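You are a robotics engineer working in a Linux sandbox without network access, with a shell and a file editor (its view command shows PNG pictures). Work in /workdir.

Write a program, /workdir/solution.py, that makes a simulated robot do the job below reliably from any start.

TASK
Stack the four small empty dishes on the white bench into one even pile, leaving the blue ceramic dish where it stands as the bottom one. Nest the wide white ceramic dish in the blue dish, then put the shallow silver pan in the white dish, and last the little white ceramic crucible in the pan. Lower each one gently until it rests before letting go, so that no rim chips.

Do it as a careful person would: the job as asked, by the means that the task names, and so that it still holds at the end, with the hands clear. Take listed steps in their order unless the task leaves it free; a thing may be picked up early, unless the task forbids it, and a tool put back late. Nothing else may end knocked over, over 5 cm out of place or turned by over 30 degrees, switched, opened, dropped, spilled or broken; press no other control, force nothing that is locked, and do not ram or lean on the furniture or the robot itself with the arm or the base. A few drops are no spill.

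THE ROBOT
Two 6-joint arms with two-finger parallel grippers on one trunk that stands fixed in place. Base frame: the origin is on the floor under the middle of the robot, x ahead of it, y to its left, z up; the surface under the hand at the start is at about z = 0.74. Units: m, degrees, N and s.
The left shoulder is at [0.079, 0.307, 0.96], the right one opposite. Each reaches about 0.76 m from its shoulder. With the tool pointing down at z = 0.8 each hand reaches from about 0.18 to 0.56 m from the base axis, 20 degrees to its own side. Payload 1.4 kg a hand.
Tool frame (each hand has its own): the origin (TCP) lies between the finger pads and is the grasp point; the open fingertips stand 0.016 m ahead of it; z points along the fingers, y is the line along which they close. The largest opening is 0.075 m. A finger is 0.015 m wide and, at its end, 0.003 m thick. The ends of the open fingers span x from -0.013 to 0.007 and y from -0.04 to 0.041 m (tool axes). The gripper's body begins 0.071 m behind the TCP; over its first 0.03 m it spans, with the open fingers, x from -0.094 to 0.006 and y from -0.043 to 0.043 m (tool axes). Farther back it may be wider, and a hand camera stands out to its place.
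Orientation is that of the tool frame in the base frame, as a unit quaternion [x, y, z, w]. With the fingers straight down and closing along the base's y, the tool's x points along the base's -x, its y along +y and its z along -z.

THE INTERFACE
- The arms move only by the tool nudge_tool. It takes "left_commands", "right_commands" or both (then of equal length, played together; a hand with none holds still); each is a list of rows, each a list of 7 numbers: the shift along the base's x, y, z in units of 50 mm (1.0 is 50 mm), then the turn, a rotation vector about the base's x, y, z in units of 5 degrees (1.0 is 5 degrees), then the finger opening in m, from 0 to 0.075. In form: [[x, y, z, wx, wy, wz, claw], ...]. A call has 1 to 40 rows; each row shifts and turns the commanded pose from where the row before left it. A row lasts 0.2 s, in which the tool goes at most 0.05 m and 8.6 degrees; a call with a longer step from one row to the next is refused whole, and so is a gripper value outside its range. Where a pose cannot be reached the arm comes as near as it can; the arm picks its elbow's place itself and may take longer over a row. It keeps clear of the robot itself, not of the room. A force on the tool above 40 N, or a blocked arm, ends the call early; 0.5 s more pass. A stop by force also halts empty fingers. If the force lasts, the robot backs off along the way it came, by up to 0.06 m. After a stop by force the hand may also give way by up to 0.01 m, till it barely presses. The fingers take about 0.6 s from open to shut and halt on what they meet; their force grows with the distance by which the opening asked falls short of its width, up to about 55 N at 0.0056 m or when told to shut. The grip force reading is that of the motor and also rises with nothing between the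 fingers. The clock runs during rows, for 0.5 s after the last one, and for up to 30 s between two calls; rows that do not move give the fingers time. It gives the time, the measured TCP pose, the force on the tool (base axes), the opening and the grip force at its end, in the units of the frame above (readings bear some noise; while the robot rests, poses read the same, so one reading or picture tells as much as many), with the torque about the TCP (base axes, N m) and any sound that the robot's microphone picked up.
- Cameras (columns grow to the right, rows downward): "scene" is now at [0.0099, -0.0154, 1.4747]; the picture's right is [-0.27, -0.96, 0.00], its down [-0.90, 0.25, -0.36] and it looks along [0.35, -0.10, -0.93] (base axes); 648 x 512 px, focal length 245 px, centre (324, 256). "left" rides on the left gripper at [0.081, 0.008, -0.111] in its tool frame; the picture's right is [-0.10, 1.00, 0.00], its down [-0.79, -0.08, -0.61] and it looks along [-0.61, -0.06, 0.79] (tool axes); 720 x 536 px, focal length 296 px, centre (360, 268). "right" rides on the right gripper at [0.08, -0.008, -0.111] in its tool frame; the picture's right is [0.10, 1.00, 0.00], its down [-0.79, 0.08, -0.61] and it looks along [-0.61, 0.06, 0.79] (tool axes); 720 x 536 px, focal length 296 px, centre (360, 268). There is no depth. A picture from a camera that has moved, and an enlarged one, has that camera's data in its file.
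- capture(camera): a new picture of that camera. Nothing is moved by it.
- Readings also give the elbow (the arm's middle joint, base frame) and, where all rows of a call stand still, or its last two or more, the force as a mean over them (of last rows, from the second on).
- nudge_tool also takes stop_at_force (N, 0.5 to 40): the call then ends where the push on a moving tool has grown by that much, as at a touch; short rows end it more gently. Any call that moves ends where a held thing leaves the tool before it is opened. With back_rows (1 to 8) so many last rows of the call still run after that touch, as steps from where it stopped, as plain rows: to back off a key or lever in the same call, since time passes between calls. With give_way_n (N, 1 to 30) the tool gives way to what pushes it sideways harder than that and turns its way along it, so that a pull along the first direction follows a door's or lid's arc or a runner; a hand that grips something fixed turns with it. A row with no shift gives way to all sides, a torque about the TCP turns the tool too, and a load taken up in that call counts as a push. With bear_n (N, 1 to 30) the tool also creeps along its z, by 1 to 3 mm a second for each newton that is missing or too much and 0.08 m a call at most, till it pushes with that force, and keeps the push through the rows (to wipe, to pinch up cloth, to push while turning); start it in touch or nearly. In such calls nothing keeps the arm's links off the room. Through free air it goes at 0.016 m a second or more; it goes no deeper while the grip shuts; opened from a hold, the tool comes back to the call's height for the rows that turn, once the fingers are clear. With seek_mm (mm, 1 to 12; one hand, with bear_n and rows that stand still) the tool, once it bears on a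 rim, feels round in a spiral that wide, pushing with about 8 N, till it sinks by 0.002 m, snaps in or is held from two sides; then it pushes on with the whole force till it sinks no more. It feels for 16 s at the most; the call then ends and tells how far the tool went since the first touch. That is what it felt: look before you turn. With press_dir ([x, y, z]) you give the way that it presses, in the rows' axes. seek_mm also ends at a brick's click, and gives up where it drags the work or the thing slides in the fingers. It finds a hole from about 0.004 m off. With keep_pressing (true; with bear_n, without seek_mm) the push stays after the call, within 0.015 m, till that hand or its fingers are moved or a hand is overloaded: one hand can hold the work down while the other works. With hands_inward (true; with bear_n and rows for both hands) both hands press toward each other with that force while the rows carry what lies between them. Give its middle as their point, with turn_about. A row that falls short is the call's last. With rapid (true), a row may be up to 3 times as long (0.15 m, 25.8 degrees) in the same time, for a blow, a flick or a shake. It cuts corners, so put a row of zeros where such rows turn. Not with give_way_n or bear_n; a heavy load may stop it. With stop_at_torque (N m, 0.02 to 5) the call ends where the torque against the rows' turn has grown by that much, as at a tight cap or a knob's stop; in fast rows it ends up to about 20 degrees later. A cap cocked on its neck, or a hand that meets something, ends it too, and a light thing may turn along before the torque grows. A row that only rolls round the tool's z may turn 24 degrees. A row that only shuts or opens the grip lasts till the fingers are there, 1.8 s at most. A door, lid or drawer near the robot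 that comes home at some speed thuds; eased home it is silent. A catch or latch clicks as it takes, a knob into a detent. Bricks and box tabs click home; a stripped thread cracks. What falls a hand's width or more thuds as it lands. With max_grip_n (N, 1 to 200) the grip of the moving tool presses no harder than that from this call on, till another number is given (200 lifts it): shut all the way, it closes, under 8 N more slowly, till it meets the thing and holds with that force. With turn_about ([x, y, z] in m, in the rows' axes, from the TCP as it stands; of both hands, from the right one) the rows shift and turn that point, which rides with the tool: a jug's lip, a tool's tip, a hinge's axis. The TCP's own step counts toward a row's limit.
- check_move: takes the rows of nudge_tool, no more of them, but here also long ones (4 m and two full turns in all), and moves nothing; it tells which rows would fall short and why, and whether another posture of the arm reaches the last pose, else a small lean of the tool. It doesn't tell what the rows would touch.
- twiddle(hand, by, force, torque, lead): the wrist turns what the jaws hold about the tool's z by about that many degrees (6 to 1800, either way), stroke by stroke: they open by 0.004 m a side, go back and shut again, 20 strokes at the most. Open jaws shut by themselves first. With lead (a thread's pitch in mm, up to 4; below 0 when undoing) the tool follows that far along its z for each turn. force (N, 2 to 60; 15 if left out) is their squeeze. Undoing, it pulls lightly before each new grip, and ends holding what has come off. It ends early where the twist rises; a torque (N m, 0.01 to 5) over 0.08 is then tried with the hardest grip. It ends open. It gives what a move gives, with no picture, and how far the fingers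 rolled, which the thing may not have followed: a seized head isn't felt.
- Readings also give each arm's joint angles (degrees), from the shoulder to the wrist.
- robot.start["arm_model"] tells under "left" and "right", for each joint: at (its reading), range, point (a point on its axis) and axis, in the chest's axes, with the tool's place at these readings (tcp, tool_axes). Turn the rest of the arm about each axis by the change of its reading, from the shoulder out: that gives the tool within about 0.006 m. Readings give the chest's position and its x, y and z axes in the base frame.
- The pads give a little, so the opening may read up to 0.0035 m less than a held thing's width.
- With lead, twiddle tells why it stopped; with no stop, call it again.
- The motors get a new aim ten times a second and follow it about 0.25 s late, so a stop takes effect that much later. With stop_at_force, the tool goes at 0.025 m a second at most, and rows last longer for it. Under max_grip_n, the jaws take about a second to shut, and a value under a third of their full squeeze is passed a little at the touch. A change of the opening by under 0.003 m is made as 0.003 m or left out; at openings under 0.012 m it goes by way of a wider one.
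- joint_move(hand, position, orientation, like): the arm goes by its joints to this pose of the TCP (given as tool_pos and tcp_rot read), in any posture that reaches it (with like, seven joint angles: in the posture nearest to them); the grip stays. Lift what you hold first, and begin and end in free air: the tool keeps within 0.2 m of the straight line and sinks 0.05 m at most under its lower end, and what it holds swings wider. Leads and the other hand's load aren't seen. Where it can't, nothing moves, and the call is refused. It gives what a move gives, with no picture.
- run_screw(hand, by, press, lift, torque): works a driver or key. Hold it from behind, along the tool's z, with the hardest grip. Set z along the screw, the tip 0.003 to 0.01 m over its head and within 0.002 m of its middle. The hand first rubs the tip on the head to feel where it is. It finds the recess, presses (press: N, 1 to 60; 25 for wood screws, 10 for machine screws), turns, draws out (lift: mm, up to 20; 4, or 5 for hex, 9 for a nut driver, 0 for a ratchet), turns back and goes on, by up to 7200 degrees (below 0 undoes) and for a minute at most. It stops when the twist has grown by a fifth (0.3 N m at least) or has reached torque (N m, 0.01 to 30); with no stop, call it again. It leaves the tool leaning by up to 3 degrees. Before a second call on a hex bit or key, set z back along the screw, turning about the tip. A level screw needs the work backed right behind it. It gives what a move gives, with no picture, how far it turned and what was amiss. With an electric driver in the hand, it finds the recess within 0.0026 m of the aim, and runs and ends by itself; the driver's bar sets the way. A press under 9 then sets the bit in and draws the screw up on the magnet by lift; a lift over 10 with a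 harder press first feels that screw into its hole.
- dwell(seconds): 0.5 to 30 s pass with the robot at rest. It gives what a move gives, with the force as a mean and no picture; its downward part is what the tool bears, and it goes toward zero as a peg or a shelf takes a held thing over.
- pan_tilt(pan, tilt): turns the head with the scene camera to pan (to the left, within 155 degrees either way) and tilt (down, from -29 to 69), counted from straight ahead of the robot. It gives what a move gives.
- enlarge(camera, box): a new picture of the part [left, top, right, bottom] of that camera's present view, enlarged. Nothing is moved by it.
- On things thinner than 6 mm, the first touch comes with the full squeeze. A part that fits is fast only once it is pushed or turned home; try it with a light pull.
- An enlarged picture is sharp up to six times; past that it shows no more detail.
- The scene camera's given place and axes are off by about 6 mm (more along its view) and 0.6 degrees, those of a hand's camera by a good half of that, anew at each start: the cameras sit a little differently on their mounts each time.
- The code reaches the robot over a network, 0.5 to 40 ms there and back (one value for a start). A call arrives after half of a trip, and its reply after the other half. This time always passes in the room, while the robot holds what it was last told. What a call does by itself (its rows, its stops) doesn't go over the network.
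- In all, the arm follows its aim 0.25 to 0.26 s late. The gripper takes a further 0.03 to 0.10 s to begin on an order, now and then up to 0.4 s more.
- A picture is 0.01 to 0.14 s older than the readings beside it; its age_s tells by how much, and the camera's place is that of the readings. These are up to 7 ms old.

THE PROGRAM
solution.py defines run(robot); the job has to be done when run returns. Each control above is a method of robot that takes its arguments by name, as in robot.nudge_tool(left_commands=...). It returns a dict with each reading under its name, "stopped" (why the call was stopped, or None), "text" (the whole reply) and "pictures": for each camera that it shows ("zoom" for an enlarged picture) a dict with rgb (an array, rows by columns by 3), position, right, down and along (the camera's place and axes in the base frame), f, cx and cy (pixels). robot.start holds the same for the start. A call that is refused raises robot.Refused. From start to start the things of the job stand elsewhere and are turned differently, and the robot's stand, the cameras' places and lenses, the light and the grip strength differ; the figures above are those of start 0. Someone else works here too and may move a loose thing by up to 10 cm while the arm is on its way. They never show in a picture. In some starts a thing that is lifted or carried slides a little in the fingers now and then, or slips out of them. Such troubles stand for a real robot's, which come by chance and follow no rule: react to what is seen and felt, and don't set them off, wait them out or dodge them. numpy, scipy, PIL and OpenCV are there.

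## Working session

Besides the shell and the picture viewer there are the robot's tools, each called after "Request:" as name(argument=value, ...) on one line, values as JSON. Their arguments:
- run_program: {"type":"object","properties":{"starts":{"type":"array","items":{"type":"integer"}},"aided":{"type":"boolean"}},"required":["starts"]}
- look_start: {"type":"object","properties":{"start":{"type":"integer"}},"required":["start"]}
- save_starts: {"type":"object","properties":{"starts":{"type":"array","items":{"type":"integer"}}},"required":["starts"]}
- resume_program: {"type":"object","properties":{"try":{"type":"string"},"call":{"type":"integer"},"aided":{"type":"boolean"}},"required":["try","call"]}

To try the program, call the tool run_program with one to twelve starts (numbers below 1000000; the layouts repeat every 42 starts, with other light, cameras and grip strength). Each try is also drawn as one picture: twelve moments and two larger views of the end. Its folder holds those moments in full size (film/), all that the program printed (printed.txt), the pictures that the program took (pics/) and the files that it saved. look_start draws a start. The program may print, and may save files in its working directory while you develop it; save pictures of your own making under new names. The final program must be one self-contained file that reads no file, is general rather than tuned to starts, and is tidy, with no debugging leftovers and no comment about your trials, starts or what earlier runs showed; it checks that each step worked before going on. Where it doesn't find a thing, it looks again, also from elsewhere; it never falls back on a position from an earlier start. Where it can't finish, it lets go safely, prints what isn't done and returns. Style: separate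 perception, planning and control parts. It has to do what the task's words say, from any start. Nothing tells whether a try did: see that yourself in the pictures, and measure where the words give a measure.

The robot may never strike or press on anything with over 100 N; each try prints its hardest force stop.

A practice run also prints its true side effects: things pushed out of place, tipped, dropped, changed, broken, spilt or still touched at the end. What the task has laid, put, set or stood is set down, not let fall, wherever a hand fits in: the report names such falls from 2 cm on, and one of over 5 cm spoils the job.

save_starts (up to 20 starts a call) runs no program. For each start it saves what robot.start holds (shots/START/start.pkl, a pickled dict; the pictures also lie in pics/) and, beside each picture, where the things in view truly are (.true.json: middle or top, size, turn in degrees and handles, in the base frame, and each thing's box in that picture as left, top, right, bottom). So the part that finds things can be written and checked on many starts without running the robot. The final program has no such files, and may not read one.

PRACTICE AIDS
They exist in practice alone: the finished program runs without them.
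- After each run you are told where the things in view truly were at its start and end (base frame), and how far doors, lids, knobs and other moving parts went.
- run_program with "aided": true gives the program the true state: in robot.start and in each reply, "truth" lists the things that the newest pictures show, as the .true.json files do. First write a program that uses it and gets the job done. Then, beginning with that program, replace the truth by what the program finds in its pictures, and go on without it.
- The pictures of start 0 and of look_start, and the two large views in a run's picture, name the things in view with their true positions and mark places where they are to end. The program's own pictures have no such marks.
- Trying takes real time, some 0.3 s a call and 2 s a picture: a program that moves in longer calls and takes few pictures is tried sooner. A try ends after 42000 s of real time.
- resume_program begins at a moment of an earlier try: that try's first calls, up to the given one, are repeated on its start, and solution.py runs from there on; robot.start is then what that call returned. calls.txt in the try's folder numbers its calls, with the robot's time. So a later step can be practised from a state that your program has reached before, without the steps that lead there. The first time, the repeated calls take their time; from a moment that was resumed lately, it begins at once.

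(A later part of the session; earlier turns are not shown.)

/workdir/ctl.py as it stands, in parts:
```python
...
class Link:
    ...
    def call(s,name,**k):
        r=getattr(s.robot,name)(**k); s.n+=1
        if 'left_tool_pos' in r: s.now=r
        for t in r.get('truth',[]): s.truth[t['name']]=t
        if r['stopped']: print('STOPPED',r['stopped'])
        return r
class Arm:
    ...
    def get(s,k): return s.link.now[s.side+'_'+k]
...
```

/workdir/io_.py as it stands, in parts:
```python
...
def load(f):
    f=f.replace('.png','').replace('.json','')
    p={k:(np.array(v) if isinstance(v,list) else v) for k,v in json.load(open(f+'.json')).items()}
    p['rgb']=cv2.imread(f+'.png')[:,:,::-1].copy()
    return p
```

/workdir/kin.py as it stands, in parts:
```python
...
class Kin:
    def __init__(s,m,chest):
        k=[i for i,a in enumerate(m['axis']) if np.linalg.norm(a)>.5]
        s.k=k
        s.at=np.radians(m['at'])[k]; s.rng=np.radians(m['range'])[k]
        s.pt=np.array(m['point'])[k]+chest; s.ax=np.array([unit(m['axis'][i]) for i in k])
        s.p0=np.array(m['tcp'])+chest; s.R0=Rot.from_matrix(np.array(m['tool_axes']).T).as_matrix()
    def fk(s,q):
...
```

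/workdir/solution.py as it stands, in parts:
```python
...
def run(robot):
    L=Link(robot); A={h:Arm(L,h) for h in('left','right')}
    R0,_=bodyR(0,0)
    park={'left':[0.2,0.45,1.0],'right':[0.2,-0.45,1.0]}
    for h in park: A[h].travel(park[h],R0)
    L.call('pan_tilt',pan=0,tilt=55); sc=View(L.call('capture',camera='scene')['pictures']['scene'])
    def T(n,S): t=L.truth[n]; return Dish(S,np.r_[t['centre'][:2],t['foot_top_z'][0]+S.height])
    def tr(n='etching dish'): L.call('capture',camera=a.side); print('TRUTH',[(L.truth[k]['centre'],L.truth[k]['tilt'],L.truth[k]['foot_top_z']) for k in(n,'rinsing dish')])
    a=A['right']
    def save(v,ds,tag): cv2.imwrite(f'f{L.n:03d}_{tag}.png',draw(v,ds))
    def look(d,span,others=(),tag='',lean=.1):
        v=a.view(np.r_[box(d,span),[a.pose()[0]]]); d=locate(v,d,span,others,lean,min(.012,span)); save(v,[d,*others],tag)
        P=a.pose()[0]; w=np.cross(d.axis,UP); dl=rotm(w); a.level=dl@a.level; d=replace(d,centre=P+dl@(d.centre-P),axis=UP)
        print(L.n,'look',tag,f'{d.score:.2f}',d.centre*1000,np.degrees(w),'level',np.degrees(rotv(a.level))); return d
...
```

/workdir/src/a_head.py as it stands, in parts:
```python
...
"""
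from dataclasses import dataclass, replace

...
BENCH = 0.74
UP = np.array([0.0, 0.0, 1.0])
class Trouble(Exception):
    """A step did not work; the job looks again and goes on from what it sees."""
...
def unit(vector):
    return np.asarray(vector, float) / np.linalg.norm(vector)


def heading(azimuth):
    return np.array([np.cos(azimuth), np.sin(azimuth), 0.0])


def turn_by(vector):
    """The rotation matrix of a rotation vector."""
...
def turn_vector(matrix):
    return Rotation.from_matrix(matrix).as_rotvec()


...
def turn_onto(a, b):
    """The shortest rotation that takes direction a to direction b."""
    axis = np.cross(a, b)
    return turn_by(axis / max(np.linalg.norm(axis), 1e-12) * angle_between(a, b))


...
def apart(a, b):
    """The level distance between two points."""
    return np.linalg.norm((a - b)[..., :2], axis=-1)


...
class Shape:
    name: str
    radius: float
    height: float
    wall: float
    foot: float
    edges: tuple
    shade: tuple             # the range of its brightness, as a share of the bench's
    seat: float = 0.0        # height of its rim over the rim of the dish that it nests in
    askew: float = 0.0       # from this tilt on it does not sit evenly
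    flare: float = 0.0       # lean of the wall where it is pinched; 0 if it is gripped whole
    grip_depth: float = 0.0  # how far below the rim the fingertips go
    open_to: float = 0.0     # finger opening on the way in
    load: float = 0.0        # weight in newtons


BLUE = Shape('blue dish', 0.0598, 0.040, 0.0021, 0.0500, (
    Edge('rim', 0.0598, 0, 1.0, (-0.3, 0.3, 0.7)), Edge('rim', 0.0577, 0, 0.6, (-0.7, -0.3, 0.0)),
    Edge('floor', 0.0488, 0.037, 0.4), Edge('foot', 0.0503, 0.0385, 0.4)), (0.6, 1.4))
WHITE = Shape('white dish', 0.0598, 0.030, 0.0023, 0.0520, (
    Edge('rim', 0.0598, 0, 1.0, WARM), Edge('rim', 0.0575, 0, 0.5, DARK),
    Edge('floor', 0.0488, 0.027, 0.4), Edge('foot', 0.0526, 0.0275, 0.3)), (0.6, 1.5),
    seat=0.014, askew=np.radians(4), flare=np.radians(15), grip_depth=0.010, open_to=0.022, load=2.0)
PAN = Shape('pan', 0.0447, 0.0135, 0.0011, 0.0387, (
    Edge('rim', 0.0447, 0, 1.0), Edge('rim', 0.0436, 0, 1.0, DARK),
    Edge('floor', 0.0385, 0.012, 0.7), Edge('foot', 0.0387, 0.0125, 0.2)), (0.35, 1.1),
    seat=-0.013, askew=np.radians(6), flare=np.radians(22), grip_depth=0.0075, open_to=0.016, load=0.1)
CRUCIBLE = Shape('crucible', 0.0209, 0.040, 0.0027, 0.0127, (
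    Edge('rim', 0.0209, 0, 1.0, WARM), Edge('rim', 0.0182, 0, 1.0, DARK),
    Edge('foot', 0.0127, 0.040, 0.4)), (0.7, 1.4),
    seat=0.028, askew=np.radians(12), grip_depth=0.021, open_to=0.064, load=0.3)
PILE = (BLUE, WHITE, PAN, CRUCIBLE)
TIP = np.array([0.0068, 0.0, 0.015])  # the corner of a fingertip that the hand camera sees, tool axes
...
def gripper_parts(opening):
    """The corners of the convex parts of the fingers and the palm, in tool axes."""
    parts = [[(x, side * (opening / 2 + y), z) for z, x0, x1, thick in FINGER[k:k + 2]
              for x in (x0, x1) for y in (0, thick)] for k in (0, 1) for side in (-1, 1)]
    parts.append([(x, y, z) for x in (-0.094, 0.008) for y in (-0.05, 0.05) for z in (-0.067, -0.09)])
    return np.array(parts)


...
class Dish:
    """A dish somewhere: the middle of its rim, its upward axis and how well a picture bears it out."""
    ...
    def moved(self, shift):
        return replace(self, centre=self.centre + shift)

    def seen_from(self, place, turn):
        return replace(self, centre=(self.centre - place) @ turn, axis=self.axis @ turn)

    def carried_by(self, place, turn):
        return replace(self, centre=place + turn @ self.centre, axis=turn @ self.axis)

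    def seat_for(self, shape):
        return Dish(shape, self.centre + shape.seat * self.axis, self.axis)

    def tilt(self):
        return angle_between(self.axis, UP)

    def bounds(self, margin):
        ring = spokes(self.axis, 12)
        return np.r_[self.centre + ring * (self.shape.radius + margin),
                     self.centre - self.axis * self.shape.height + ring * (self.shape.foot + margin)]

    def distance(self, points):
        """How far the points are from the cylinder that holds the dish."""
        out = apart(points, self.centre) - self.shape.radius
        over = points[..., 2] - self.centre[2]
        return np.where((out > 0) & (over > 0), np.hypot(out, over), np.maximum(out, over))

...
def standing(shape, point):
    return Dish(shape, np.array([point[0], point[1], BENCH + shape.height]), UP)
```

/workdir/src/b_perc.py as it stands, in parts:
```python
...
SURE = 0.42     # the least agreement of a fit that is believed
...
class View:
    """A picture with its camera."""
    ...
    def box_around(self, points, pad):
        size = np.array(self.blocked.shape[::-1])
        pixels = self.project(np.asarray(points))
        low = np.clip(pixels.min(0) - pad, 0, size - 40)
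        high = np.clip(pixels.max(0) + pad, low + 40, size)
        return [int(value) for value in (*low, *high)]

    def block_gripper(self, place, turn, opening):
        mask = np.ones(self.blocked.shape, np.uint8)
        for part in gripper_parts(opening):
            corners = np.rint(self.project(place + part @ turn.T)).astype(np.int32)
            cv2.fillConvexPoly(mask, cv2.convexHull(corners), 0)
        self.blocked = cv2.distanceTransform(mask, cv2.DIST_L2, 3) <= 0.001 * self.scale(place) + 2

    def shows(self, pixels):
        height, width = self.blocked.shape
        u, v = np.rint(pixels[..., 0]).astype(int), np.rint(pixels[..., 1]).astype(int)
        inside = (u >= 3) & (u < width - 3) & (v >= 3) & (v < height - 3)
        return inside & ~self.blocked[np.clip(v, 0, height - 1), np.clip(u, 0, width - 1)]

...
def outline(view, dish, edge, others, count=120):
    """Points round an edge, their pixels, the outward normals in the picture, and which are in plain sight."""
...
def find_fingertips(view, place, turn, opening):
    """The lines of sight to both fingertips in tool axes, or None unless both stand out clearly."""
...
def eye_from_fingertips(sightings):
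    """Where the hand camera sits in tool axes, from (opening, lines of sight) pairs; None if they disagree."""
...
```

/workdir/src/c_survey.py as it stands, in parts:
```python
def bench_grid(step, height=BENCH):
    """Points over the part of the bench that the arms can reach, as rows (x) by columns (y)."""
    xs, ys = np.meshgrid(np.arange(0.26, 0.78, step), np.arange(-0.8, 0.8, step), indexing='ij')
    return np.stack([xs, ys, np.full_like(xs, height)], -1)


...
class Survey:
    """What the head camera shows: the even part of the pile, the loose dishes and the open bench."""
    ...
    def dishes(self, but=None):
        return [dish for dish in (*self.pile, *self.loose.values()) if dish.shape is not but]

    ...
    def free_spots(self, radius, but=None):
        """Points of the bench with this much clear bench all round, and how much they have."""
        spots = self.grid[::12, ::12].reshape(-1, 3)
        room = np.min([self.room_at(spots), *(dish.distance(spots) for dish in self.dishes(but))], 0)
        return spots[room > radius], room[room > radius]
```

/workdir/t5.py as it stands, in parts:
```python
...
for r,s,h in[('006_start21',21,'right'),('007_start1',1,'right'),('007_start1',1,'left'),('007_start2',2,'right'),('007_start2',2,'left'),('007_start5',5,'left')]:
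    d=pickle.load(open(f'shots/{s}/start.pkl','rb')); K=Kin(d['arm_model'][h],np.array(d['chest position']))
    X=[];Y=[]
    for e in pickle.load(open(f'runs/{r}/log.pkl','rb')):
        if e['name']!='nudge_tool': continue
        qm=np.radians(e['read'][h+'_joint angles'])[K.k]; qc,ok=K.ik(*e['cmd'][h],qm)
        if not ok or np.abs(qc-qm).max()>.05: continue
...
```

View /workdir/v/m.png

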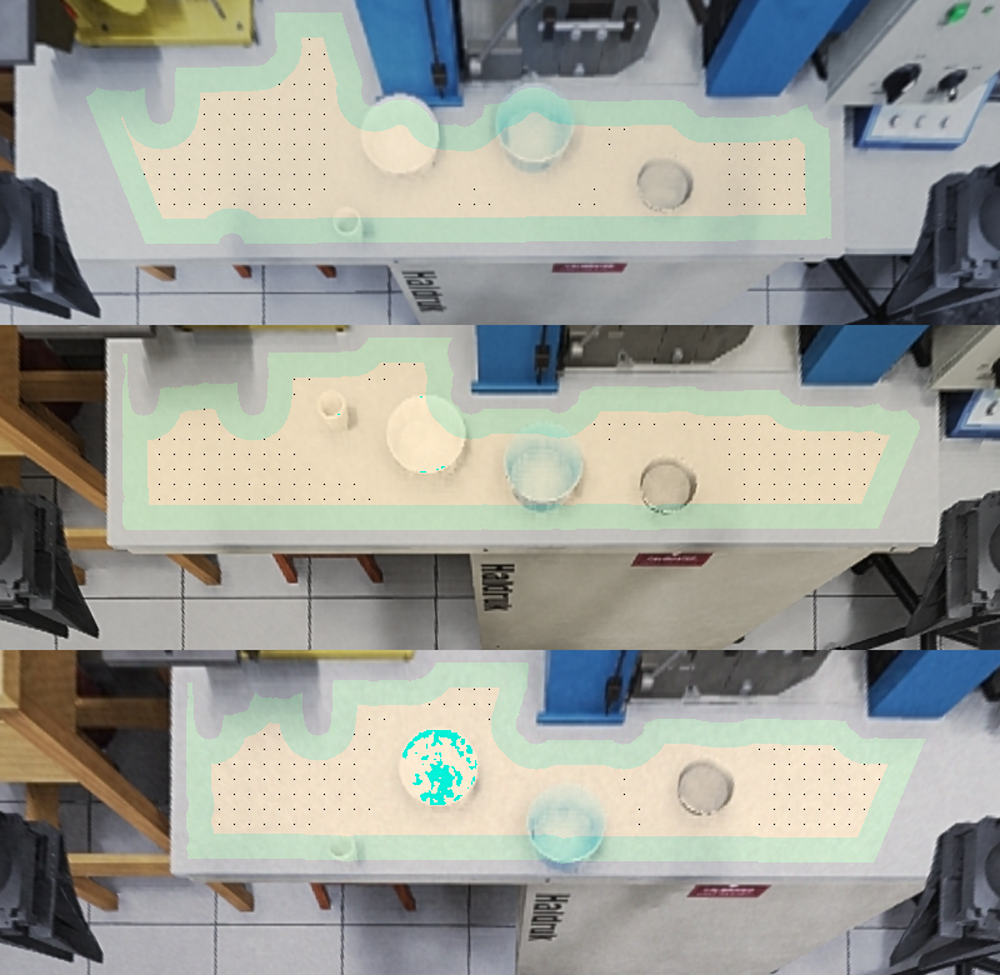

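```bash
cd /workdir; cat > src/d_plan.py <<'E'


# ------------------------------------------------------------------ planning

HOVER = 0.07    # height over a grip pose from which a dish is first looked at
CLEAR = 0.025   # room under a dish that is being carried
AZIMUTHS = np.radians(np.arange(-60, 61, 12))
CAMERA = np.array([0.086, 0.0, -0.119]) + 0.032 * np.r_[np.eye(3), -np.eye(3)]


class Kinematics:
    """The geometry of an arm, from the robot's own model."""

    def __init__(self, model, chest):
        self.real = [k for k, axis in enumerate(model['axis']) if np.linalg.norm(axis) > 0.5]
        self.rest = np.radians(model['at'])[self.real]
        self.low, self.high = np.radians(model['range'])[self.real].T
        self.pivots = np.array(model['point'])[self.real] + chest
        self.axes = np.array([unit(model['axis'][k]) for k in self.real])
        self.place = np.array(model['tcp']) + chest
        self.turn = Rotation.from_matrix(np.array(model['tool_axes']).T).as_matrix()

    def forward(self, angles):
        """The tool's place and turn, and the Jacobian."""
        turn, shift, pivots, axes = np.eye(3), np.zeros(3), [], []
        for pivot, axis, angle in zip(self.pivots, self.axes, angles - self.rest):
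            pivots.append(turn @ pivot + shift)
            axes.append(turn @ axis)
            turn = turn @ turn_by(axis * angle)
            shift = pivots[-1] - turn @ pivot
        place = turn @ self.place + shift
        return place, turn @ self.turn, np.r_[np.cross(axes, place - np.array(pivots)).T, np.array(axes).T]

    def solve(self, place, turn, angles):
        """The joint angles for a pose, found from the given ones on; None if it is out of reach."""
        weights = np.array([1, 1, 1, 0.2, 0.2, 0.2])
        for _ in range(25):
            now, turned, jacobian = self.forward(angles)
            miss, jacobian = weights * np.r_[place - now, turn_vector(turn @ turned.T)], weights[:, None] * jacobian
            if np.linalg.norm(miss) < 2e-4:
                return angles
            step = jacobian.T @ np.linalg.solve(jacobian @ jacobian.T + 1e-4 * np.eye(6), miss)
            angles = np.clip(angles + step * min(1, 0.6 / np.abs(step).max()), self.low + 0.02, self.high - 0.02)
        return None

    def slack(self, poses):
        """The least angle by which a joint stays off its limit over these poses; -1 if one is out of reach."""
        angles, least = self.rest, np.inf
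        for place, turn in poses:
            angles = self.solve(place, turn, angles)
            if angles is None:
                return -1
            least = min(least, (angles - self.low).min(), (self.high - angles).min())
        return least

    def route(self, angles, poses, step):
        """Joint angles along straight lines through the poses; None if a part is out of reach."""
        path = []
        for place, turn in poses:
            start, turned, _ = self.forward(angles)
            twist = turn_vector(turn @ turned.T)
            count = int(np.ceil(max(np.linalg.norm(place - start) / step, np.linalg.norm(twist) / (4 * step), 1)))
            for share in np.arange(1, count + 1) / count:
                angles = self.solve(start + share * (place - start), turn_by(share * twist) @ turned, angles)
                if angles is None:
                    return None
                path.append(angles)
        return path

    def gate(self, place):
        """A place in free air between the shoulder and this one, by way of which the hand comes and goes."""
        out = unit((place - self.pivots[0]) * [1, 1, 0])
        return self.pivots[0] * [1, 1, 0] + 0.3 * out + (BENCH + 0.19) * UP


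def frame(axis, toward):
    side = unit(np.cross(axis, toward))
    return np.c_[np.cross(side, axis), side, axis]


@dataclass(frozen=True, eq=False)
class Grip:
    """A dish in tool axes, and the direction in tool axes that the hand comes along, seen from above."""
    dish: Dish
    outward: np.ndarray

    def pose(self, dish, azimuth):
        """The tool pose that makes the gripped dish coincide with this one."""
        turn = frame(dish.axis, heading(azimuth)) @ frame(self.dish.axis, self.outward).T
        return dish.centre - turn @ self.dish.centre, turn


def grips_for(shape):
    """Wide dishes are pinched by the near wall, with the camera to either side; the crucible is taken whole."""
    grips = []
    if shape.flare:
        sin, cos = np.sin(shape.flare), np.cos(shape.flare)
        for side in (1, -1):
            outward, up = np.array([0, side * cos, sin]), np.array([0, side * sin, -cos])
            wall = np.array([0.002, 0, TIP[2] - shape.grip_depth])
            grips.append(Grip(Dish(shape, wall + (shape.radius - shape.wall / 2) * outward, up), outward))
    else:
        for lean in np.radians([26, 38]):
            outward, up = np.array([-np.cos(lean), 0, np.sin(lean)]), np.array([-np.sin(lean), 0, -np.cos(lean)])
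            grips.append(Grip(Dish(shape, TIP + shape.grip_depth * up, up), outward))
    return grips


def stance(body, grip, dish, obstacles):
    """The merit and the azimuth of the best way to have this grip on the dish; no merit if there is none."""
    hand = np.r_[gripper_parts(dish.shape.open_to).reshape(-1, 3), CAMERA]
    best = 0.0, None
    for azimuth in AZIMUTHS:
        place, turn = grip.pose(dish, azimuth)
        clear = min([0.03, *(other.distance(place + hand @ turn.T).min() for other in obstacles)])
        if clear < 0.003:
            continue
        slack = body.slack([(place, turn), (place + HOVER * UP + 0.015 * heading(azimuth), turn)])
        merit = min(slack / np.radians(30), 1) * (clear / 0.03) * (1 - 0.3 * azimuth ** 2)
        if slack > np.radians(5) and merit > best[0]:
            best = merit, azimuth
    return best


@dataclass(frozen=True, eq=False)
class Transfer:
    """One hand's part: take the dish from one azimuth and set it down at the goal from another."""
    merit: float
    side: str
    grip: Grip
    dish: Dish
    take_from: float
    goal: Dish
    put_from: float
    base: Dish = None  # the dish of the pile that the goal is measured from; None on the bench


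def transfers(bodies, dish, goal, obstacles):
    """All the ways in which one hand can take the dish to the goal."""
    found = []
    for side, body in bodies.items():
        for grip in grips_for(dish.shape):
            take, take_from = stance(body, grip, dish, [o for o in obstacles if apart(o.centre, dish.centre) > 0.04])
            if take:
                put, put_from = stance(body, grip, goal, [o for o in obstacles if apart(o.centre, goal.centre) > 0.04])
                if put:
                    found.append(Transfer(take * put, side, grip, dish, take_from, goal, put_from))
    return found


def plan_transfer(bodies, survey, shape, mishaps):
    """The next transfer of a dish: into the pile, or else to where the other hand can take it on.

    Ways that have gone wrong count for less; mishaps tells how often, by shape and hand.
    """
    def best_of(ways):
        return max(ways, key=lambda way: way.merit * 0.5 ** mishaps[shape, way.side], default=None)

    dish, obstacles, base = survey.loose[shape], survey.dishes(but=shape), survey.pile[:2][-1]
    goal = survey.pile[-1].seat_for(shape)
    direct = best_of(transfers(bodies, dish, goal, obstacles))
    if direct:
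        return replace(direct, base=base)
    spots, room = survey.free_spots(shape.radius + 0.03, but=shape)
    stretch = np.max([apart(spots, body.pivots[0]) for body in bodies.values()], 0)
    for spot in spots[np.argsort(stretch - np.minimum(room, shape.radius + 0.06))[:6]]:
        halt = standing(shape, spot)
        first = best_of(transfers(bodies, dish, halt, obstacles))
        if first and transfers(bodies, halt, goal, obstacles):
            return first
    raise Trouble(f'no hand can take the {shape.name} to the pile')


def carry_poses(survey, grip, start, start_azimuth, end, end_azimuth):
    """Tool poses that carry a dish low over the open bench, and over the other dishes where they are in the way."""
    shape, shares = start.shape, np.linspace(0, 1, max(int(apart(start.centre, end.centre) / 0.02), 2) + 1)[1:]
    straight = start.centre + shares[:, None] * (end.centre - start.centre)
    bows = [straight - bow * np.sqrt(np.sin(np.pi * shares).clip(0))[:, None] * [1, 0, 0] for bow in (0, 0.02, 0.04)]
    way = max(bows, key=lambda points: np.minimum(survey.room_at(points), shape.radius + 0.03).sum())
    way[:-1, 2] = min(start.centre[2], end.centre[2])
    for other in survey.dishes(but=shape):
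        gap = np.maximum(apart(way, other.centre) - other.shape.radius - shape.radius - 0.03, 0)
        way[:-1, 2] = np.maximum(way[:, 2], other.centre[2] + CLEAR + shape.height - gap)[:-1]
    return [grip.pose(Dish(shape, point, UP), start_azimuth + share * (end_azimuth - start_azimuth))
            for point, share in zip(way, shares)]
E
cat > src/e_ctl.py <<'E'


# ------------------------------------------------------------------- control

class Link:
    """The robot's controls and its newest readings."""

    def __init__(self, robot):
        self.robot, self.readings = robot, robot.start

    def call(self, name, **arguments):
        try:
            reply = getattr(self.robot, name)(**arguments)
        except self.robot.Refused as refusal:
            raise Trouble(f'{name} was refused: {refusal}') from None
        if 'left_tool_pos' in reply:
            self.readings = reply
        return reply

    def enlarge(self, camera, box):
        return View(self.call('enlarge', camera=camera, box=box)['pictures']['zoom'])


class Arm:
    """One soft arm with its gripper and camera.

    A joint only follows once its aim leads by more than its friction, and it sags
    under a load; both are made up for. The read turn of the hand is off by some
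    degrees; level is the correction, taken from dishes that are known to stand flat.
    """
    STIFFNESS = np.array([80.0, 80.0, 80.0, 10.0, 10.0, 10.0])
    FRICTION = np.radians([0.35, 0.6, 0.6, 0.5, 0.5, 0.5])
    LEAST_STEP = np.radians([0.07, 0.07, 0.1, 0.15, 0.2, 0.3])
    DOWN = np.diag([-1.0, 1.0, -1.0])

    def __init__(self, link, side):
        start = link.readings
        self.link, self.side = link, side
        self.body = Kinematics(start['arm_model'][side], np.array(start['chest position']))
        self.home = np.array([0.2, 0.45 if side == 'left' else -0.45, 1.0])
        self.level = np.eye(3)
        self.lead = np.array([-self.FRICTION, self.FRICTION])
        self.opening = min(self.read('width'), 0.075)
        self.grip = None
        self.aim = self.sent = self.joints()
        self.in_step = True
        place, turn = self.pose()
        self.lens = View(start['pictures'][side])
        self.lens.eye, self.lens.axes = (self.lens.eye - place) @ turn, self.lens.axes @ turn
        self.calibrated = False

    def read(self, name):
        return self.link.readings[f'{self.side}_{name}']

    def joints(self):
        """The joint angles, sharpened by the finer reading of the tool's place."""
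        angles = np.radians(self.read('joint angles'))[self.body.real]
        place, _, jacobian = self.body.forward(angles)
        rows = jacobian[:3]
        return angles + rows.T @ np.linalg.solve(rows @ rows.T + 0.01 * np.eye(3), self.read('tool_pos') - place)

    def pose(self):
        return np.array(self.read('tool_pos')), self.level @ Rotation.from_quat(self.read('tcp_rot')).as_matrix()

    def holding(self):
        return self.grip.dish.carried_by(*self.pose())

    def _sag(self, angles):
        if self.grip is None:
            return 0.0
        _, turn, jacobian = self.body.forward(angles)
        lift = self.grip.dish.shape.load * UP
        return jacobian.T @ np.r_[lift, np.cross(turn @ self.grip.dish.centre, lift)] / self.STIFFNESS

    def _play(self, path, **options):
        rows, sent = [], [self.sent, *(angles + self._sag(angles) for angles in path)]
        poses = [self.body.forward(angles)[:2] for angles in sent]
        for (start, turned), (place, turn) in zip(poses, poses[1:]):
            twist = np.degrees(turn_vector(turn @ turned.T))
            count = int(max(np.linalg.norm(place - start) / 0.048, np.linalg.norm(twist) / 8.4)) + 1
            rows += [np.r_[(place - start) / 0.05 / count, twist / 5 / count, self.opening].tolist()] * count
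        for first in range(0, len(rows), 40):
            reply = self.link.call('nudge_tool', **{f'{self.side}_commands': rows[first:first + 40]}, **options)
            if reply['stopped']:
                self.aim = self.sent = self.joints()
                self.in_step = False
                raise Trouble(f'the {self.side} arm stopped: {reply["stopped"]}')
        self.aim, self.sent = path[-1], sent[-1]

    def travel(self, poses, step=0.03):
        """Go through the poses along straight lines, to within a centimetre or so."""
        path = self.body.route(self.aim, [(place, self.level.T @ turn) for place, turn in poses], step)
        if path is None:
            raise Trouble(f'a way is out of reach of the {self.side} arm')
        self._play(path)

    def creep(self, place, turn, step=0.01, learn=True):
        """Make a short move from where the arm has got to, leading each joint by its friction."""
        now = self.joints()
        goal = self.body.solve(place, self.level.T @ turn, now)
        if goal is None:
            raise Trouble(f'a pose is out of reach of the {self.side} arm')
        change = goal - now
        moving, way, each = np.abs(change) > self.LEAST_STEP, (change > 0).astype(int), np.arange(6)
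        first = np.where(moving, now + self.lead[way, each], self.aim)
        count = int(max(np.linalg.norm(place - self.pose()[0]) / step, np.abs(change).max() / 0.06)) + 1
        self._play([first + moving * change * share for share in np.linspace(0, 1, count + 1)])
        if learn:
            self.lead[way[moving], each[moving]] = np.clip(self.aim - self.joints(), -0.035, 0.035)[moving]

    def settle(self, place, turn, within=0.0012, step=0.01):
        for _ in range(3):
            self.creep(place, turn, step)
            if np.linalg.norm(self.pose()[0] - place) < within:
                break

    def set_fingers(self, opening, rows=4, **options):
        self.opening = opening
        self._play([self.aim] * rows, **options)

    def relax(self):
        """Neither press nor carry any more."""
        self.grip = None
        self._play([self.joints()] * 2)

    def go_home(self):
        place, turn = self.pose()
        if np.linalg.norm(place - self.home) < 0.03 and self.in_step:
            return
        self.level, gate = np.eye(3), self.body.gate(place)
        way_out = [(gate, turn)] if place[2] < gate[2] else []
        if self.body.route(self.aim, [*way_out, (self.home, self.DOWN)], 0.03):
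            self.travel([*way_out, (self.home, self.DOWN)])
        else:
            self.in_step = False
        if not self.in_step:
            angles = self.body.solve(self.home, self.DOWN, self.body.rest)
            like = np.zeros(len(self.read('joint angles')))
            like[self.body.real] = np.degrees(angles)
            self.link.call('joint_move', hand=self.side, position=self.home.tolist(), like=like.tolist(),
                           orientation=Rotation.from_matrix(self.DOWN).as_quat().tolist())
            self.aim, self.sent, self.in_step = angles, angles, True

    def view(self, points):
        """An enlarged picture of these points from the hand camera, with the fingers marked as in the way."""
        place, turn = self.pose()
        view = self.link.enlarge(self.side, self.lens.box_around((points - place) @ turn, 12))
        view.eye, view.axes = place + turn @ self.lens.eye, view.axes @ self.level.T
        view.block_gripper(place, turn, self.read('width'))
        return view

    def level_by(self, dish):
        """Correct the hand's turn so that this dish stands flat, and give the dish as it then is."""
        place, correction = self.pose()[0], turn_onto(dish.axis, UP)
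        self.level = correction @ self.level
        return replace(dish, centre=place + correction @ (dish.centre - place), axis=UP)

    def calibrate(self, spot):
        """Find where the camera sits from the fingertips, seen against a clear spot of the bench."""
        out = unit((spot - self.body.pivots[0]) * [1, 1, 0])
        turn = frame(UP, out) @ turn_by(np.radians([0, -15, 0])) @ self.DOWN
        place = spot - turn @ (TIP + 0.11 * unit(TIP - self.lens.eye))
        self.opening = 0.06
        self.travel([(self.body.gate(place), turn), (place, turn)])
        sightings = []
        for opening in (0.06, 0.02):
            self.set_fingers(opening)
            place, turn = self.pose()
            view = self.view(place + (TIP + [[0, -0.05, 0.015], [0, 0.05, -0.03]]) @ turn.T)
            sightings.append((self.read('width'), find_fingertips(view, place, turn, self.read('width'))))
        sightings = [sighting for sighting in sightings if sighting[1] is not None]
        eye = eye_from_fingertips(sightings) if sightings else None
        if eye is not None and np.linalg.norm(eye - self.lens.eye) < 0.012:
            self.lens.eye, self.calibrated = eye, True


class Job:
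    ROUNDS = 14

    def __init__(self, robot):
        self.link = Link(robot)
        self.arms = {side: Arm(self.link, side) for side in ('left', 'right')}
        self.mishaps = Counter()
        self.survey = None

    def run(self):
        for attempt in range(self.ROUNDS + 1):
            try:
                self.look_around(attempt)
                if len(self.survey.pile) == len(PILE) or attempt == self.ROUNDS:
                    break
                self.advance(PILE[len(self.survey.pile)])
            except Trouble as trouble:
                print(f'Looking again: {trouble}.')
        stacked = len(self.survey.pile) if self.survey else 1
        missing = ', '.join(shape.name for shape in PILE[stacked:])
        print(f'Not done, not in the pile: {missing}.' if missing else 'The four dishes are in one even pile.')

    def look_around(self, attempt):
        """Take the hands out of the way and survey the bench, each time from a slightly different angle."""
        for arm in self.arms.values():
            arm.go_home()
        self.link.call('pan_tilt', pan=(0, 6, -6)[attempt % 3], tilt=55)
        wide = View(self.link.call('capture', camera='scene')['pictures']['scene'])
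        patch = np.array([[x, y, BENCH] for x in (0.3, 0.72) for y in (-0.27, 0.27)])
        close_ups = [self.link.enlarge('scene', wide.box_around(patch + [0, y, 0], 0)) for y in (0.42, 0, -0.42)]
        self.survey = Survey(wide, close_ups)

    def advance(self, shape):
        if shape not in self.survey.loose:
            raise Trouble(f'the {shape.name} is not in sight')
        plan = plan_transfer({side: arm.body for side, arm in self.arms.items()}, self.survey, shape, self.mishaps)
        arm = self.arms[plan.side]
        if not arm.calibrated:
            self.calibrate(arm)
        origin = self.reach_for(arm, plan)
        try:
            self.take(arm, plan, origin)
            self.put(arm, plan)
        except Trouble:
            self.mishaps[shape, plan.side] += 1
            self.give_up(arm, plan, origin)
            raise

    def calibrate(self, arm):
        spots, room = self.survey.free_spots(0.05)
        handy = arm.body.pivots[0] + [0.42, 0, 0]
        if len(spots):
            arm.calibrate(spots[np.argmin(apart(spots, handy) - 5 * np.minimum(room, 0.09))])

    def sight(self, arm, guess, span):
        """Measure a loose dish with the hand camera."""
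        view = arm.view(np.r_[guess.bounds(span), [arm.pose()[0]]])
        dish = locate(view, guess, span)
        if dish.score < SURE:
            raise Trouble(f'the {guess.shape.name} is not where it was')
        return arm.level_by(dish) if guess.tilt() < 0.01 else dish

    def sight_held(self, arm, base=None, span=0.0, lean=0.1):
        """Measure how the dish sits in the fingers and, in the same picture, where the pile's base dish is."""
        place, turn = arm.pose()
        view = arm.view(np.concatenate([arm.holding().bounds(0.015), [place], *([base.bounds(span)] if base else [])]))
        held = locate(view, arm.holding(), 0.012, lean=0.2)
        if held.score < SURE:
            raise Trouble(f'the {held.shape.name} is not in the fingers')
        arm.grip = replace(arm.grip, dish=held.seen_from(place, turn))
        if base is None:
            return None
        base = locate(view, base, span, [held], lean)
        if base.score < SURE:
            raise Trouble('the pile is not where it was')
        return arm.level_by(base)

    def reach_for(self, arm, plan):
        """Bring the open fingers round the dish, looking on the way; gives the dish as the hand sees it."""
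        shape = plan.dish.shape
        place, turn = plan.grip.pose(plan.dish, plan.take_from)
        arm.opening = shape.open_to
        arm.travel([(arm.body.gate(place), turn), (place + HOVER * UP, turn)])
        dish = self.sight(arm, plan.dish, 0.03)
        for _ in range(4):
            place, turn = plan.grip.pose(dish, plan.take_from)
            arm.settle(place - (shape.grip_depth + 0.018) * turn[:, 2], turn, 0.003)
            before, dish = dish, self.sight(arm, dish, 0.012)
            if apart(before.centre, dish.centre) < 0.005:
                return dish
        raise Trouble(f'the {shape.name} does not keep still')

    def take(self, arm, plan, dish):
        for _ in range(4):
            arm.settle(*plan.grip.pose(dish, plan.take_from), step=0.006)
            dish = self.sight(arm, dish, 0.006)
            place, turn = arm.pose()
            miss = (plan.grip.pose(dish, plan.take_from)[0] - place) @ turn
            if (np.abs(miss) < [0.003, 0.003, 0.0015]).all():
                break
        else:
            raise Trouble(f'the fingers do not get round the {dish.shape.name}')
        arm.set_fingers(0.0, 7, max_grip_n=dish.shape.squeeze)
        arm.grip = replace(plan.grip, dish=dish.seen_from(place, turn))
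        arm.settle(place + CLEAR * UP, turn, 0.005, 0.005)
        self.sight_held(arm)

    def carry(self, arm, start_azimuth, end, end_azimuth):
        arm.travel(carry_poses(self.survey, arm.grip, arm.holding(), start_azimuth, end, end_azimuth), 0.021)

    def put(self, arm, plan):
        shape, base, azimuth = plan.dish.shape, plan.base, plan.put_from
        if base is None:
            self.carry(arm, plan.take_from, plan.goal.moved(CLEAR * UP), azimuth)
            self.sight_held(arm)
            self.lower(arm, plan.goal, azimuth, 0.018)
            self.release(arm)
            return
        depth = plan.goal.centre[2] - base.centre[2]
        over = Dish(shape, base.centre + (shape.height + CLEAR) * UP, UP)
        self.carry(arm, plan.take_from, over.moved(-0.05 * heading(azimuth)), azimuth)
        base = self.sight_held(arm, base, 0.03)
        aside = shape.aside * heading(azimuth)
        for height in (shape.height + 0.02, shape.height + 0.008):
            arm.settle(*arm.grip.pose(Dish(shape, base.centre + height * UP + aside, UP), azimuth), 0.003)
        for height in (shape.height + 0.008, depth + 0.009):
            for _ in range(4):
                arm.settle(*arm.grip.pose(Dish(shape, base.centre + height * UP + aside, UP), azimuth), step=0.005)
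                base = self.sight_held(arm, base, 0.008, 0.01)
                if apart(arm.holding().centre, base.centre + aside) < 0.002 and arm.holding().tilt() < 0.025:
                    break
        goal = Dish(shape, base.centre + depth * UP + aside, UP)
        self.lower(arm, goal, azimuth, 0.006)
        self.sight_held(arm, base, 0.008, 0.01)
        self.release(arm)

    def lower(self, arm, goal, azimuth, doubt):
        """Let the dish down in small steps until the hand no longer follows."""
        for height in np.arange(doubt, -doubt - 0.007, -0.003):
            place, turn = arm.grip.pose(goal.moved(height * UP), azimuth)
            before = arm.pose()[0][2]
            arm.creep(place, turn, 0.002, learn=False)
            now = arm.pose()[0][2]
            if now - place[2] > 0.0035 and before - now < 0.0015:
                return
        raise Trouble(f'the {goal.shape.name} does not come to rest')

    def release(self, arm):
        shape = arm.grip.dish.shape
        arm.relax()
        arm.set_fingers(shape.release_to, 5)
        self.back_out(arm)

    @staticmethod
    def back_out(arm):
        place, turn = arm.pose()
        arm.creep(place - 0.035 * turn[:, 2], turn, 0.005, learn=False)
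        arm.travel([(place - 0.035 * turn[:, 2] + 0.035 * UP, turn)])

    def give_up(self, arm, plan, origin):
        if arm.grip:
            self.release(arm)
        else:
            self.back_out(arm)


def run(robot):
    Job(robot).run()
E
python3 - <<'E'
p='/workdir/src/a_head.py'; s=open(p).read()
s=s.replace("from dataclasses import","from collections import Counter\nfrom dataclasses import")
s=s.replace("""    load: float = 0.0 ""","""    release_to: float = 0.0  # finger opening on the way out
    aside: float = 0.0       # how far off centre it is set down, to leave room for the outer finger
    squeeze: float = 200.0   # limit of the grip force in newtons
    load: float = 0.0 """)
s=s.replace("grip_depth=0.010, open_to=0.022, load=2.0)","grip_depth=0.010, open_to=0.022,\n    release_to=0.009, load=2.0)")
s=s.replace("grip_depth=0.0075, open_to=0.016, load=0.1)","grip_depth=0.0075, open_to=0.016,\n    release_to=0.005, aside=0.003, load=0.1)")
s=s.replace("grip_depth=0.021, open_to=0.064, load=0.3)","grip_depth=0.022, open_to=0.064,\n    release_to=0.056, squeeze=20.0, load=0.3)")
open(p,'w').write(s)
E
cat > build.sh <<'E'
#!/bin/sh
cd /workdir; cat src/a_head.py src/b_perc.py src/c_survey.py src/d_plan.py src/e_ctl.py > main.py
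if [ "$1" = final ]; then cp main.py solution.py; else cat main.py debug.py > solution.py; fi
python3 -c "import ast;ast.parse(open('/workdir/solution.py').read())"
E
chmod +x build.sh
cat > debug.py <<'E'


# ---- debug wrapper
import pickle, traceback
np.set_printoptions(precision=1, suppress=True, linewidth=220)
D = dict(n=0, truth={}, log=[], job=None, lines=[], brief=[])
NAMES = {'rinsing dish': BLUE, 'etching dish': WHITE, 'weighing pan': PAN, 'crucible': CRUCIBLE}
def say(*a, brief=False):
    line = f"{D['n']:3d} " + ' '.join(str(x) for x in a); D['lines'].append(line)
    if brief: D['brief'].append(line)
_print = print
def print(*a): say(*a, brief=True)
def draw(view, dishes):
    img = view.rgb.astype(np.uint8)[:, :, ::-1].copy()
    img[view.blocked] = img[view.blocked] // 4 * 3 + np.uint8([0, 25, 40])
    for d in dishes:
        for e, col in zip(d.shape.edges, [(0, 0, 255), (0, 160, 0), (255, 0, 255), (0, 140, 255)]):
            _, uv, _, seen = outline(view, d, e, [o for o in dishes if o is not d], 60)
            for p in uv[seen & view.shows(uv)]:
                cv2.circle(img, tuple(np.rint(p * 16).astype(int)), 18, col, -1, cv2.LINE_AA, 4)
    return img
def tr(shape):
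    t = next((D['truth'].get(n) for n, s in NAMES.items() if s is shape), None)
    return '' if not t else f"T{np.array(t['centre'])*1000} foot {t['foot_top_z'][0]} tilt {t['tilt']}"
def wrap(cls, name):
    def deco(f):
        old = getattr(cls, name); setattr(cls, name, lambda *a, **k: f(old, *a, **k))
    return deco
@wrap(Link, 'call')
def _(old, self, name, **k):
    D['n'] += 1; r = old(self, name, **k)
    for t in r.get('truth', []): D['truth'][t['name']] = t
    if r.get('stopped'): say('STOP', r['text'][:600])
    if 'ound' in r.get('text', ''): say('SOUND', [l for l in r['text'].split('\n') if 'ound' in l], brief=True)
    return r
_locate = locate
def locate(view, guess, span, others=(), lean=0.1):
    d = _locate(view, guess, span, others, lean)
    cv2.imwrite(f"f{D['n']:03d}_{d.shape.name[:3]}.jpg", draw(view, [d, *others]), [cv2.IMWRITE_JPEG_QUALITY, 88])
    D['log'].append(dict(kind='locate', n=D['n'], eye=view.eye, axes=view.axes, name=d.shape.name, guess=(guess.centre, guess.axis), span=span, lean=lean, fit=(d.centre, d.axis, d.score), others=[(o.shape.name, o.centre, o.axis) for o in others], truth={n: D['truth'].get(n) for n in NAMES}, f=view.focal, middle=view.middle, blocked=np.packbits(view.blocked)))
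    say('  fit', d.shape.name[:5], f'{d.score:.2f}', d.centre * 1000, 'moved', (d.centre - guess.centre) * 1000, 'tilt', np.degrees(d.axis[:2]), tr(d.shape))
    return d
@wrap(Arm, 'creep')
def _(old, self, place, turn, *a, **k):
    q0 = self.joints(); old(self, place, turn, *a, **k); p, R = self.pose()
    D['log'].append(dict(kind='creep', n=D['n'], side=self.side, q0=q0, q=self.joints(), aim=self.aim, sent=self.sent, held=self.grip and self.grip.dish.shape.name, sag=self._sag(self.aim)))
    say('    creep z', f'{p[2]*1000:.1f}', 'err', (p - place) * 1000, np.degrees(turn_vector(R @ turn.T)), 'F', self.read('ft_force'), 'w', self.read('width'))
@wrap(Arm, 'calibrate')
def _(old, self, spot):
    e = self.lens.eye; old(self, spot); say('calibrate', self.side, spot * 1000, self.calibrated, (self.lens.eye - e) * 1000, brief=not self.calibrated)
@wrap(Arm, 'set_fingers')
def _(old, self, *a, **k):
    old(self, *a, **k); say('  fingers', a, self.read('width'), self.read('grip_force'))
@wrap(Job, 'sight_held')
def _(old, self, arm, *a, **k):
    r = old(self, arm, *a, **k); g = arm.grip.dish
    say('  held', g.centre * 1000, np.degrees(np.arcsin(g.axis[:2])), 'level', np.degrees(turn_vector(arm.level)), '' if r is None else f'rel {(arm.holding().centre - r.centre) * 1000}'); return r
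@wrap(Job, 'look_around')
def _(old, self, *a):
    old(self, *a); s = self.survey
    say('SURVEY pile', len(s.pile))
    for d in s.dishes(): say('   ', d.shape.name[:5], f'{d.score:.2f}', d.centre * 1000, f'{np.degrees(d.tilt()):.1f}', tr(d.shape))
_plan = plan_transfer
def plan_transfer(*a):
    p = _plan(*a); say('PLAN', p.dish.shape.name, p.side, f'{p.merit:.2f}', np.degrees(np.arcsin(p.grip.dish.axis[:2])), np.degrees([p.take_from, p.put_from]), 'RELAY %s' % (p.goal.centre * 1000) if p.base is None else '', brief=p.base is None); return p
_run = run
def run(robot):
    try: _run(robot)
    except Exception: say(traceback.format_exc(), brief=True)
    finally:
        open('log.txt', 'w').write('\n'.join(D['lines']) + '\n'); pickle.dump(D['log'], open('log.pkl', 'wb')); _print('\n'.join(D['brief']))
E
./build.sh
cat > t8.py <<'E'
# offline plan check over all layouts
exec(open('main.py').read())
import pickle,json,time,sys
np.set_printoptions(precision=0,suppress=True,linewidth=200)
N={'rinsing dish':BLUE,'etching dish':WHITE,'weighing pan':PAN,'crucible':CRUCIBLE}
class S(Survey):
    def __init__(s,T,edge): s.pile=[standing(BLUE,T['rinsing dish'])]; s.loose={N[n]:standing(N[n],T[n]) for n in list(N)[1:]}; s.grid=bench_grid(s.STEP); s.edge=edge
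    def room_at(s,p): return np.maximum(np.minimum(p[...,0]-s.edge,s.edge+.24-p[...,0]),0)
for k in range(42):
    d=pickle.load(open(f'shots/{k}/start.pkl','rb')); T={}
    for c in ['scene','left','right']:
        for t in json.load(open(f'shots/{k}/pics/000_{c}.true.json'))['things']: T[t['name']]=t['centre']
    B={h:Kinematics(d['arm_model'][h],np.array(d['chest position'])) for h in('left','right')}
    lx=T['crosshead'][0]-.05 if 'crosshead' in T else T['lower grip lever'][0]
    s=S(T,lx-.28); line=f'{k:2d} '; t0=time.time()
    while len(s.pile)<4:
        sh=PILE[len(s.pile)]
        try: p=plan_transfer(B,s,sh,Counter())
        except Trouble as e: line+=str(e); break
        b=B[p.side]; home=np.array([.2,.45 if p.side=='left' else -.45,1]); q=b.solve(home,Arm.DOWN,b.rest)
        P,R=p.grip.pose(p.dish,p.take_from); end=p.goal.moved(UP*.05-.05*heading(p.put_from)); P2,R2=p.grip.pose(p.goal,p.put_from)
        r=b.route(q,[(b.gate(P),R),(P+HOVER*UP,R),(P,R),*carry_poses(s,p.grip,p.dish.moved(CLEAR*UP),p.take_from,end,p.put_from),(P2,R2),(P2+.07*UP,R2),(b.gate(P2),R2),(home,Arm.DOWN)],.03)
        line+=f"{sh.name[:3]} {p.side[0]} {p.merit:.2f} {np.degrees(np.arcsin(p.grip.dish.axis[:2])).sum():+3.0f} {np.degrees(p.take_from):+3.0f}{np.degrees(p.put_from):+4.0f}{'' if r else ' NOROUTE'} | "
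        if p.base is None: s.loose[sh]=p.goal; line+=f'via {p.goal.centre[:2]*1000} '
        else: s.pile.append(p.goal); del s.loose[sh]
    print(line,f'{time.time()-t0:.0f}s',flush=True)
E
python3 t8.py
```

```text
 0 whi r 0.99 -15 +12  +0 | pan r 0.93 +22 +12 +24 | cru l 1.00 -26  +0  +0 | via [380.  -8.] cru r 1.00 -26  +0  +0 |  1s
 1 whi l 0.58 +15  +0 -36 | pan r 1.00 -22  +0  +0 | cru l 0.87 -38  +0 -36 |  1s
 2 whi l 0.81 -15 -24 -36 | pan r 1.00 -22  +0  +0 | cru l 0.99 -38  +0 -12 |  1s
 3 whi r 0.64 -15 +48 +24 | pan r 1.00 -22  +0  +0 | cru l 1.00 -26  +0  +0 | via [476.  16.] cru r 1.00 -38  +0  +0 |  2s
 4 whi r 1.00 -15  +0  +0 | pan r 0.99 +22  +0 +12 | cru r 1.00 -38  +0  +0 |  1s
 5 whi l 0.86 +15  +0 -36 | pan r 1.00 -22  +0  +0 | cru l 1.00 -38  +0  +0 |  1s
 6 whi r 1.00 -15  +0  +0 | pan r 0.95 +22 +12 +12 | cru l 1.00 -26  +0  +0 | via [380.  -8.] cru r 1.00 -26  +0  +0 |  1s
 7 whi r 0.95 -15 +24  +0 | pan r 0.99 -22 -12  +0 | cru l 1.00 -26  +0  +0 | via [428.  -8.] cru r 1.00 -26  +0  +0 |  1s
 8 whi r 1.00 -15  +0  +0 | pan r 0.99 +22  +0  +0 | cru r 1.00 -38  +0  +0 |  1s
 9 whi l 0.64 -15 -24 -36 | pan r 0.99 -22 -12  +0 | cru l 0.88 -38  +0 -36 |  1s
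10 whi r 1.00 -15  +0  +0 | pan r 0.99 +22  +0 +12 | cru r 1.00 -38  +0  +0 |  1s
11 whi l 0.75 +15  +0 -48 | pan r 1.00 -22  +0  +0 | cru l 0.96 -38  +0 -12 |  1s
12 whi r 0.99 -15 +12  +0 | pan r 0.99 +22  +0  +0 | cru l 1.00 -26  +0  +0 | via [428.  -8.] cru r 1.00 -26  +0  +0 |  1s
13 whi r 1.00 -15  +0  +0 | pan r 1.00 +22  +0  +0 | cru l 1.00 -26  +0  +0 | via [428.  -8.] cru r 1.00 -26  +0  +0 |  1s
14 whi l 0.99 +15  +0 -12 | pan r 0.99 -22  +0 +12 | cru l 1.00 -38  +0  +0 |  1s
15 whi r 1.00 -15  +0  +0 | pan r 0.99 +22  +0 +12 | cru r 1.00 -38  +0  +0 |  1s
16 whi r 1.00 -15  +0  +0 | pan r 1.00 +22  +0  +0 | cru r 1.00 -26  +0  +0 |  1s
17 whi l 0.99 +15  +0  +0 | pan r 0.99 -22 +12  +0 | cru l 1.00 -26  +0  +0 |  1sTraceback (most recent call last):
  File "/workdir/t8.py", line 14, in <module>
    lx=T['crosshead'][0]-.05 if 'crosshead' in T else T['lower grip lever'][0]
                                                      ~^^^^^^^^^^^^^^^^^^^^
KeyError: 'lower grip lever'
```

```bash
cd /workdir; sed -i "s/else T\['lower grip lever'\]\[0\]/else T.get('lower grip lever',[.692])[0]/; s/for k in range(42)/for k in range(18,42)/" t8.py; python3 t8.py
```

```text
18 whi l 0.89 +15  +0 -24 | pan r 1.00 -22  +0  +0 | cru l 1.00 -38  +0  +0 |  1s
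19 whi l 0.99 +15  +0 -12 | pan r 0.99 -22  +0 +12 | cru l 1.00 -26  +0  +0 |  1s
20 whi r 1.00 -15  +0  +0 | pan r 1.00 +22  +0  +0 | cru r 1.00 -38  +0  +0 |  1s
21 whi r 0.99 -15 +12  +0 | pan r 1.00 -22  +0  +0 | cru l 0.62 -38  +0 -48 |  1s
22 whi r 0.94 -15 +12 -12 | pan r 0.95 +22  +0 +24 | cru l 1.00 -26  +0  +0 | via [380.  -8.] cru r 1.00 -26  +0  +0 |  1s
23 whi r 0.97 -15 +12  +0 | pan r 0.99 +22  +0 +12 | cru r 1.00 -26  +0  +0 |  1s
24 whi r 1.00 -15  +0  +0 | pan r 1.00 +22  +0  +0 | cru l 1.00 -26  +0  +0 | via [476.  -8.] cru r 1.00 -26  +0  +0 |  2s
25 whi r 0.64 +15 +24 +12 | pan r 0.99 +22  +0 +12 | cru l 1.00 -26  +0  +0 | via [476.  -8.] cru r 1.00 -38  +0  +0 |  2s
26 whi l 0.99 +15  +0 -12 | pan r 1.00 -22  +0  +0 | cru l 0.99 -26  +0 -12 |  1s
27 whi r 0.46 +15 +24 +24 | pan r 0.99 -22  +0 +12 | cru l 1.00 -26  +0  +0 | via [476.  -8.] cru r 1.00 -38  +0  +0 |  2s
28 whi r 0.99 -15 +12  +0 | pan r 0.97 +22  +0 +12 | cru l 1.00 -26  +0  +0 | via [428.  -8.] cru r 1.00 -26  +0  +0 |  1s
29 whi l 0.90 +15  +0 -24 | pan l 0.97 +22 -12 -12 | cru l 1.00 -38  +0  +0 |  1s
30 whi r 0.99 -15  +0 -12 | pan r 1.00 +22  +0  +0 | cru r 1.00 -26  +0  +0 |  1s
31 whi r 0.84 +15 +24  +0 | pan r 1.00 +22  +0  +0 | cru r 1.00 -26  +0  +0 |  1s
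32 whi r 1.00 -15  +0  +0 | pan r 0.99 +22  +0 +12 | cru r 0.95 -38 +24  +0 |  1s
33 whi l 0.99 +15  +0 -12 | pan r 0.95 -22  +0 +24 | cru l 1.00 -38  +0  +0 |  1s
34 whi l 0.99 +15 +12  +0 | pan r 0.79 -22  +0 +48 | cru l 1.00 -26  +0  +0 |  1s
35 whi l 0.95 +15  +0 -24 | pan r 1.00 -22  +0  +0 | cru l 1.00 -38  +0  +0 |  1s
36 whi l 0.95 +15  +0 -24 | pan r 1.00 -22  +0  +0 | cru l 1.00 -38  +0  +0 |  1s
37 whi r 0.95 -15 +24  +0 | pan r 1.00 -22  +0  +0 | cru l 1.00 -26  +0  +0 | via [428.  -8.] cru r 1.00 -26  +0  +0 |  1s
38 whi r 1.00 -15  +0  +0 | pan r 0.99 +22  +0 +12 | cru l 1.00 -26  +0  +0 | via [428.  -8.] cru r 1.00 -26  +0  +0 |  1s
39 whi r 1.00 -15  +0  +0 | pan r 0.99 +22  +0 +12 | cru l 1.00 -38  +0  +0 | via [428.  -8.] cru r 1.00 -26  +0  +0 |  2s
40 whi r 1.00 -15  +0  +0 | pan r 1.00 +22  +0  +0 | cru r 0.65 -38 +48  +0 |  1s
41 whi r 1.00 -15  +0  +0 | pan r 0.99 +22  +0 +12 | cru l 1.00 -26  +0  +0 | via [428.  -8.] cru r 1.00 -26  +0  +0 |  1s
```

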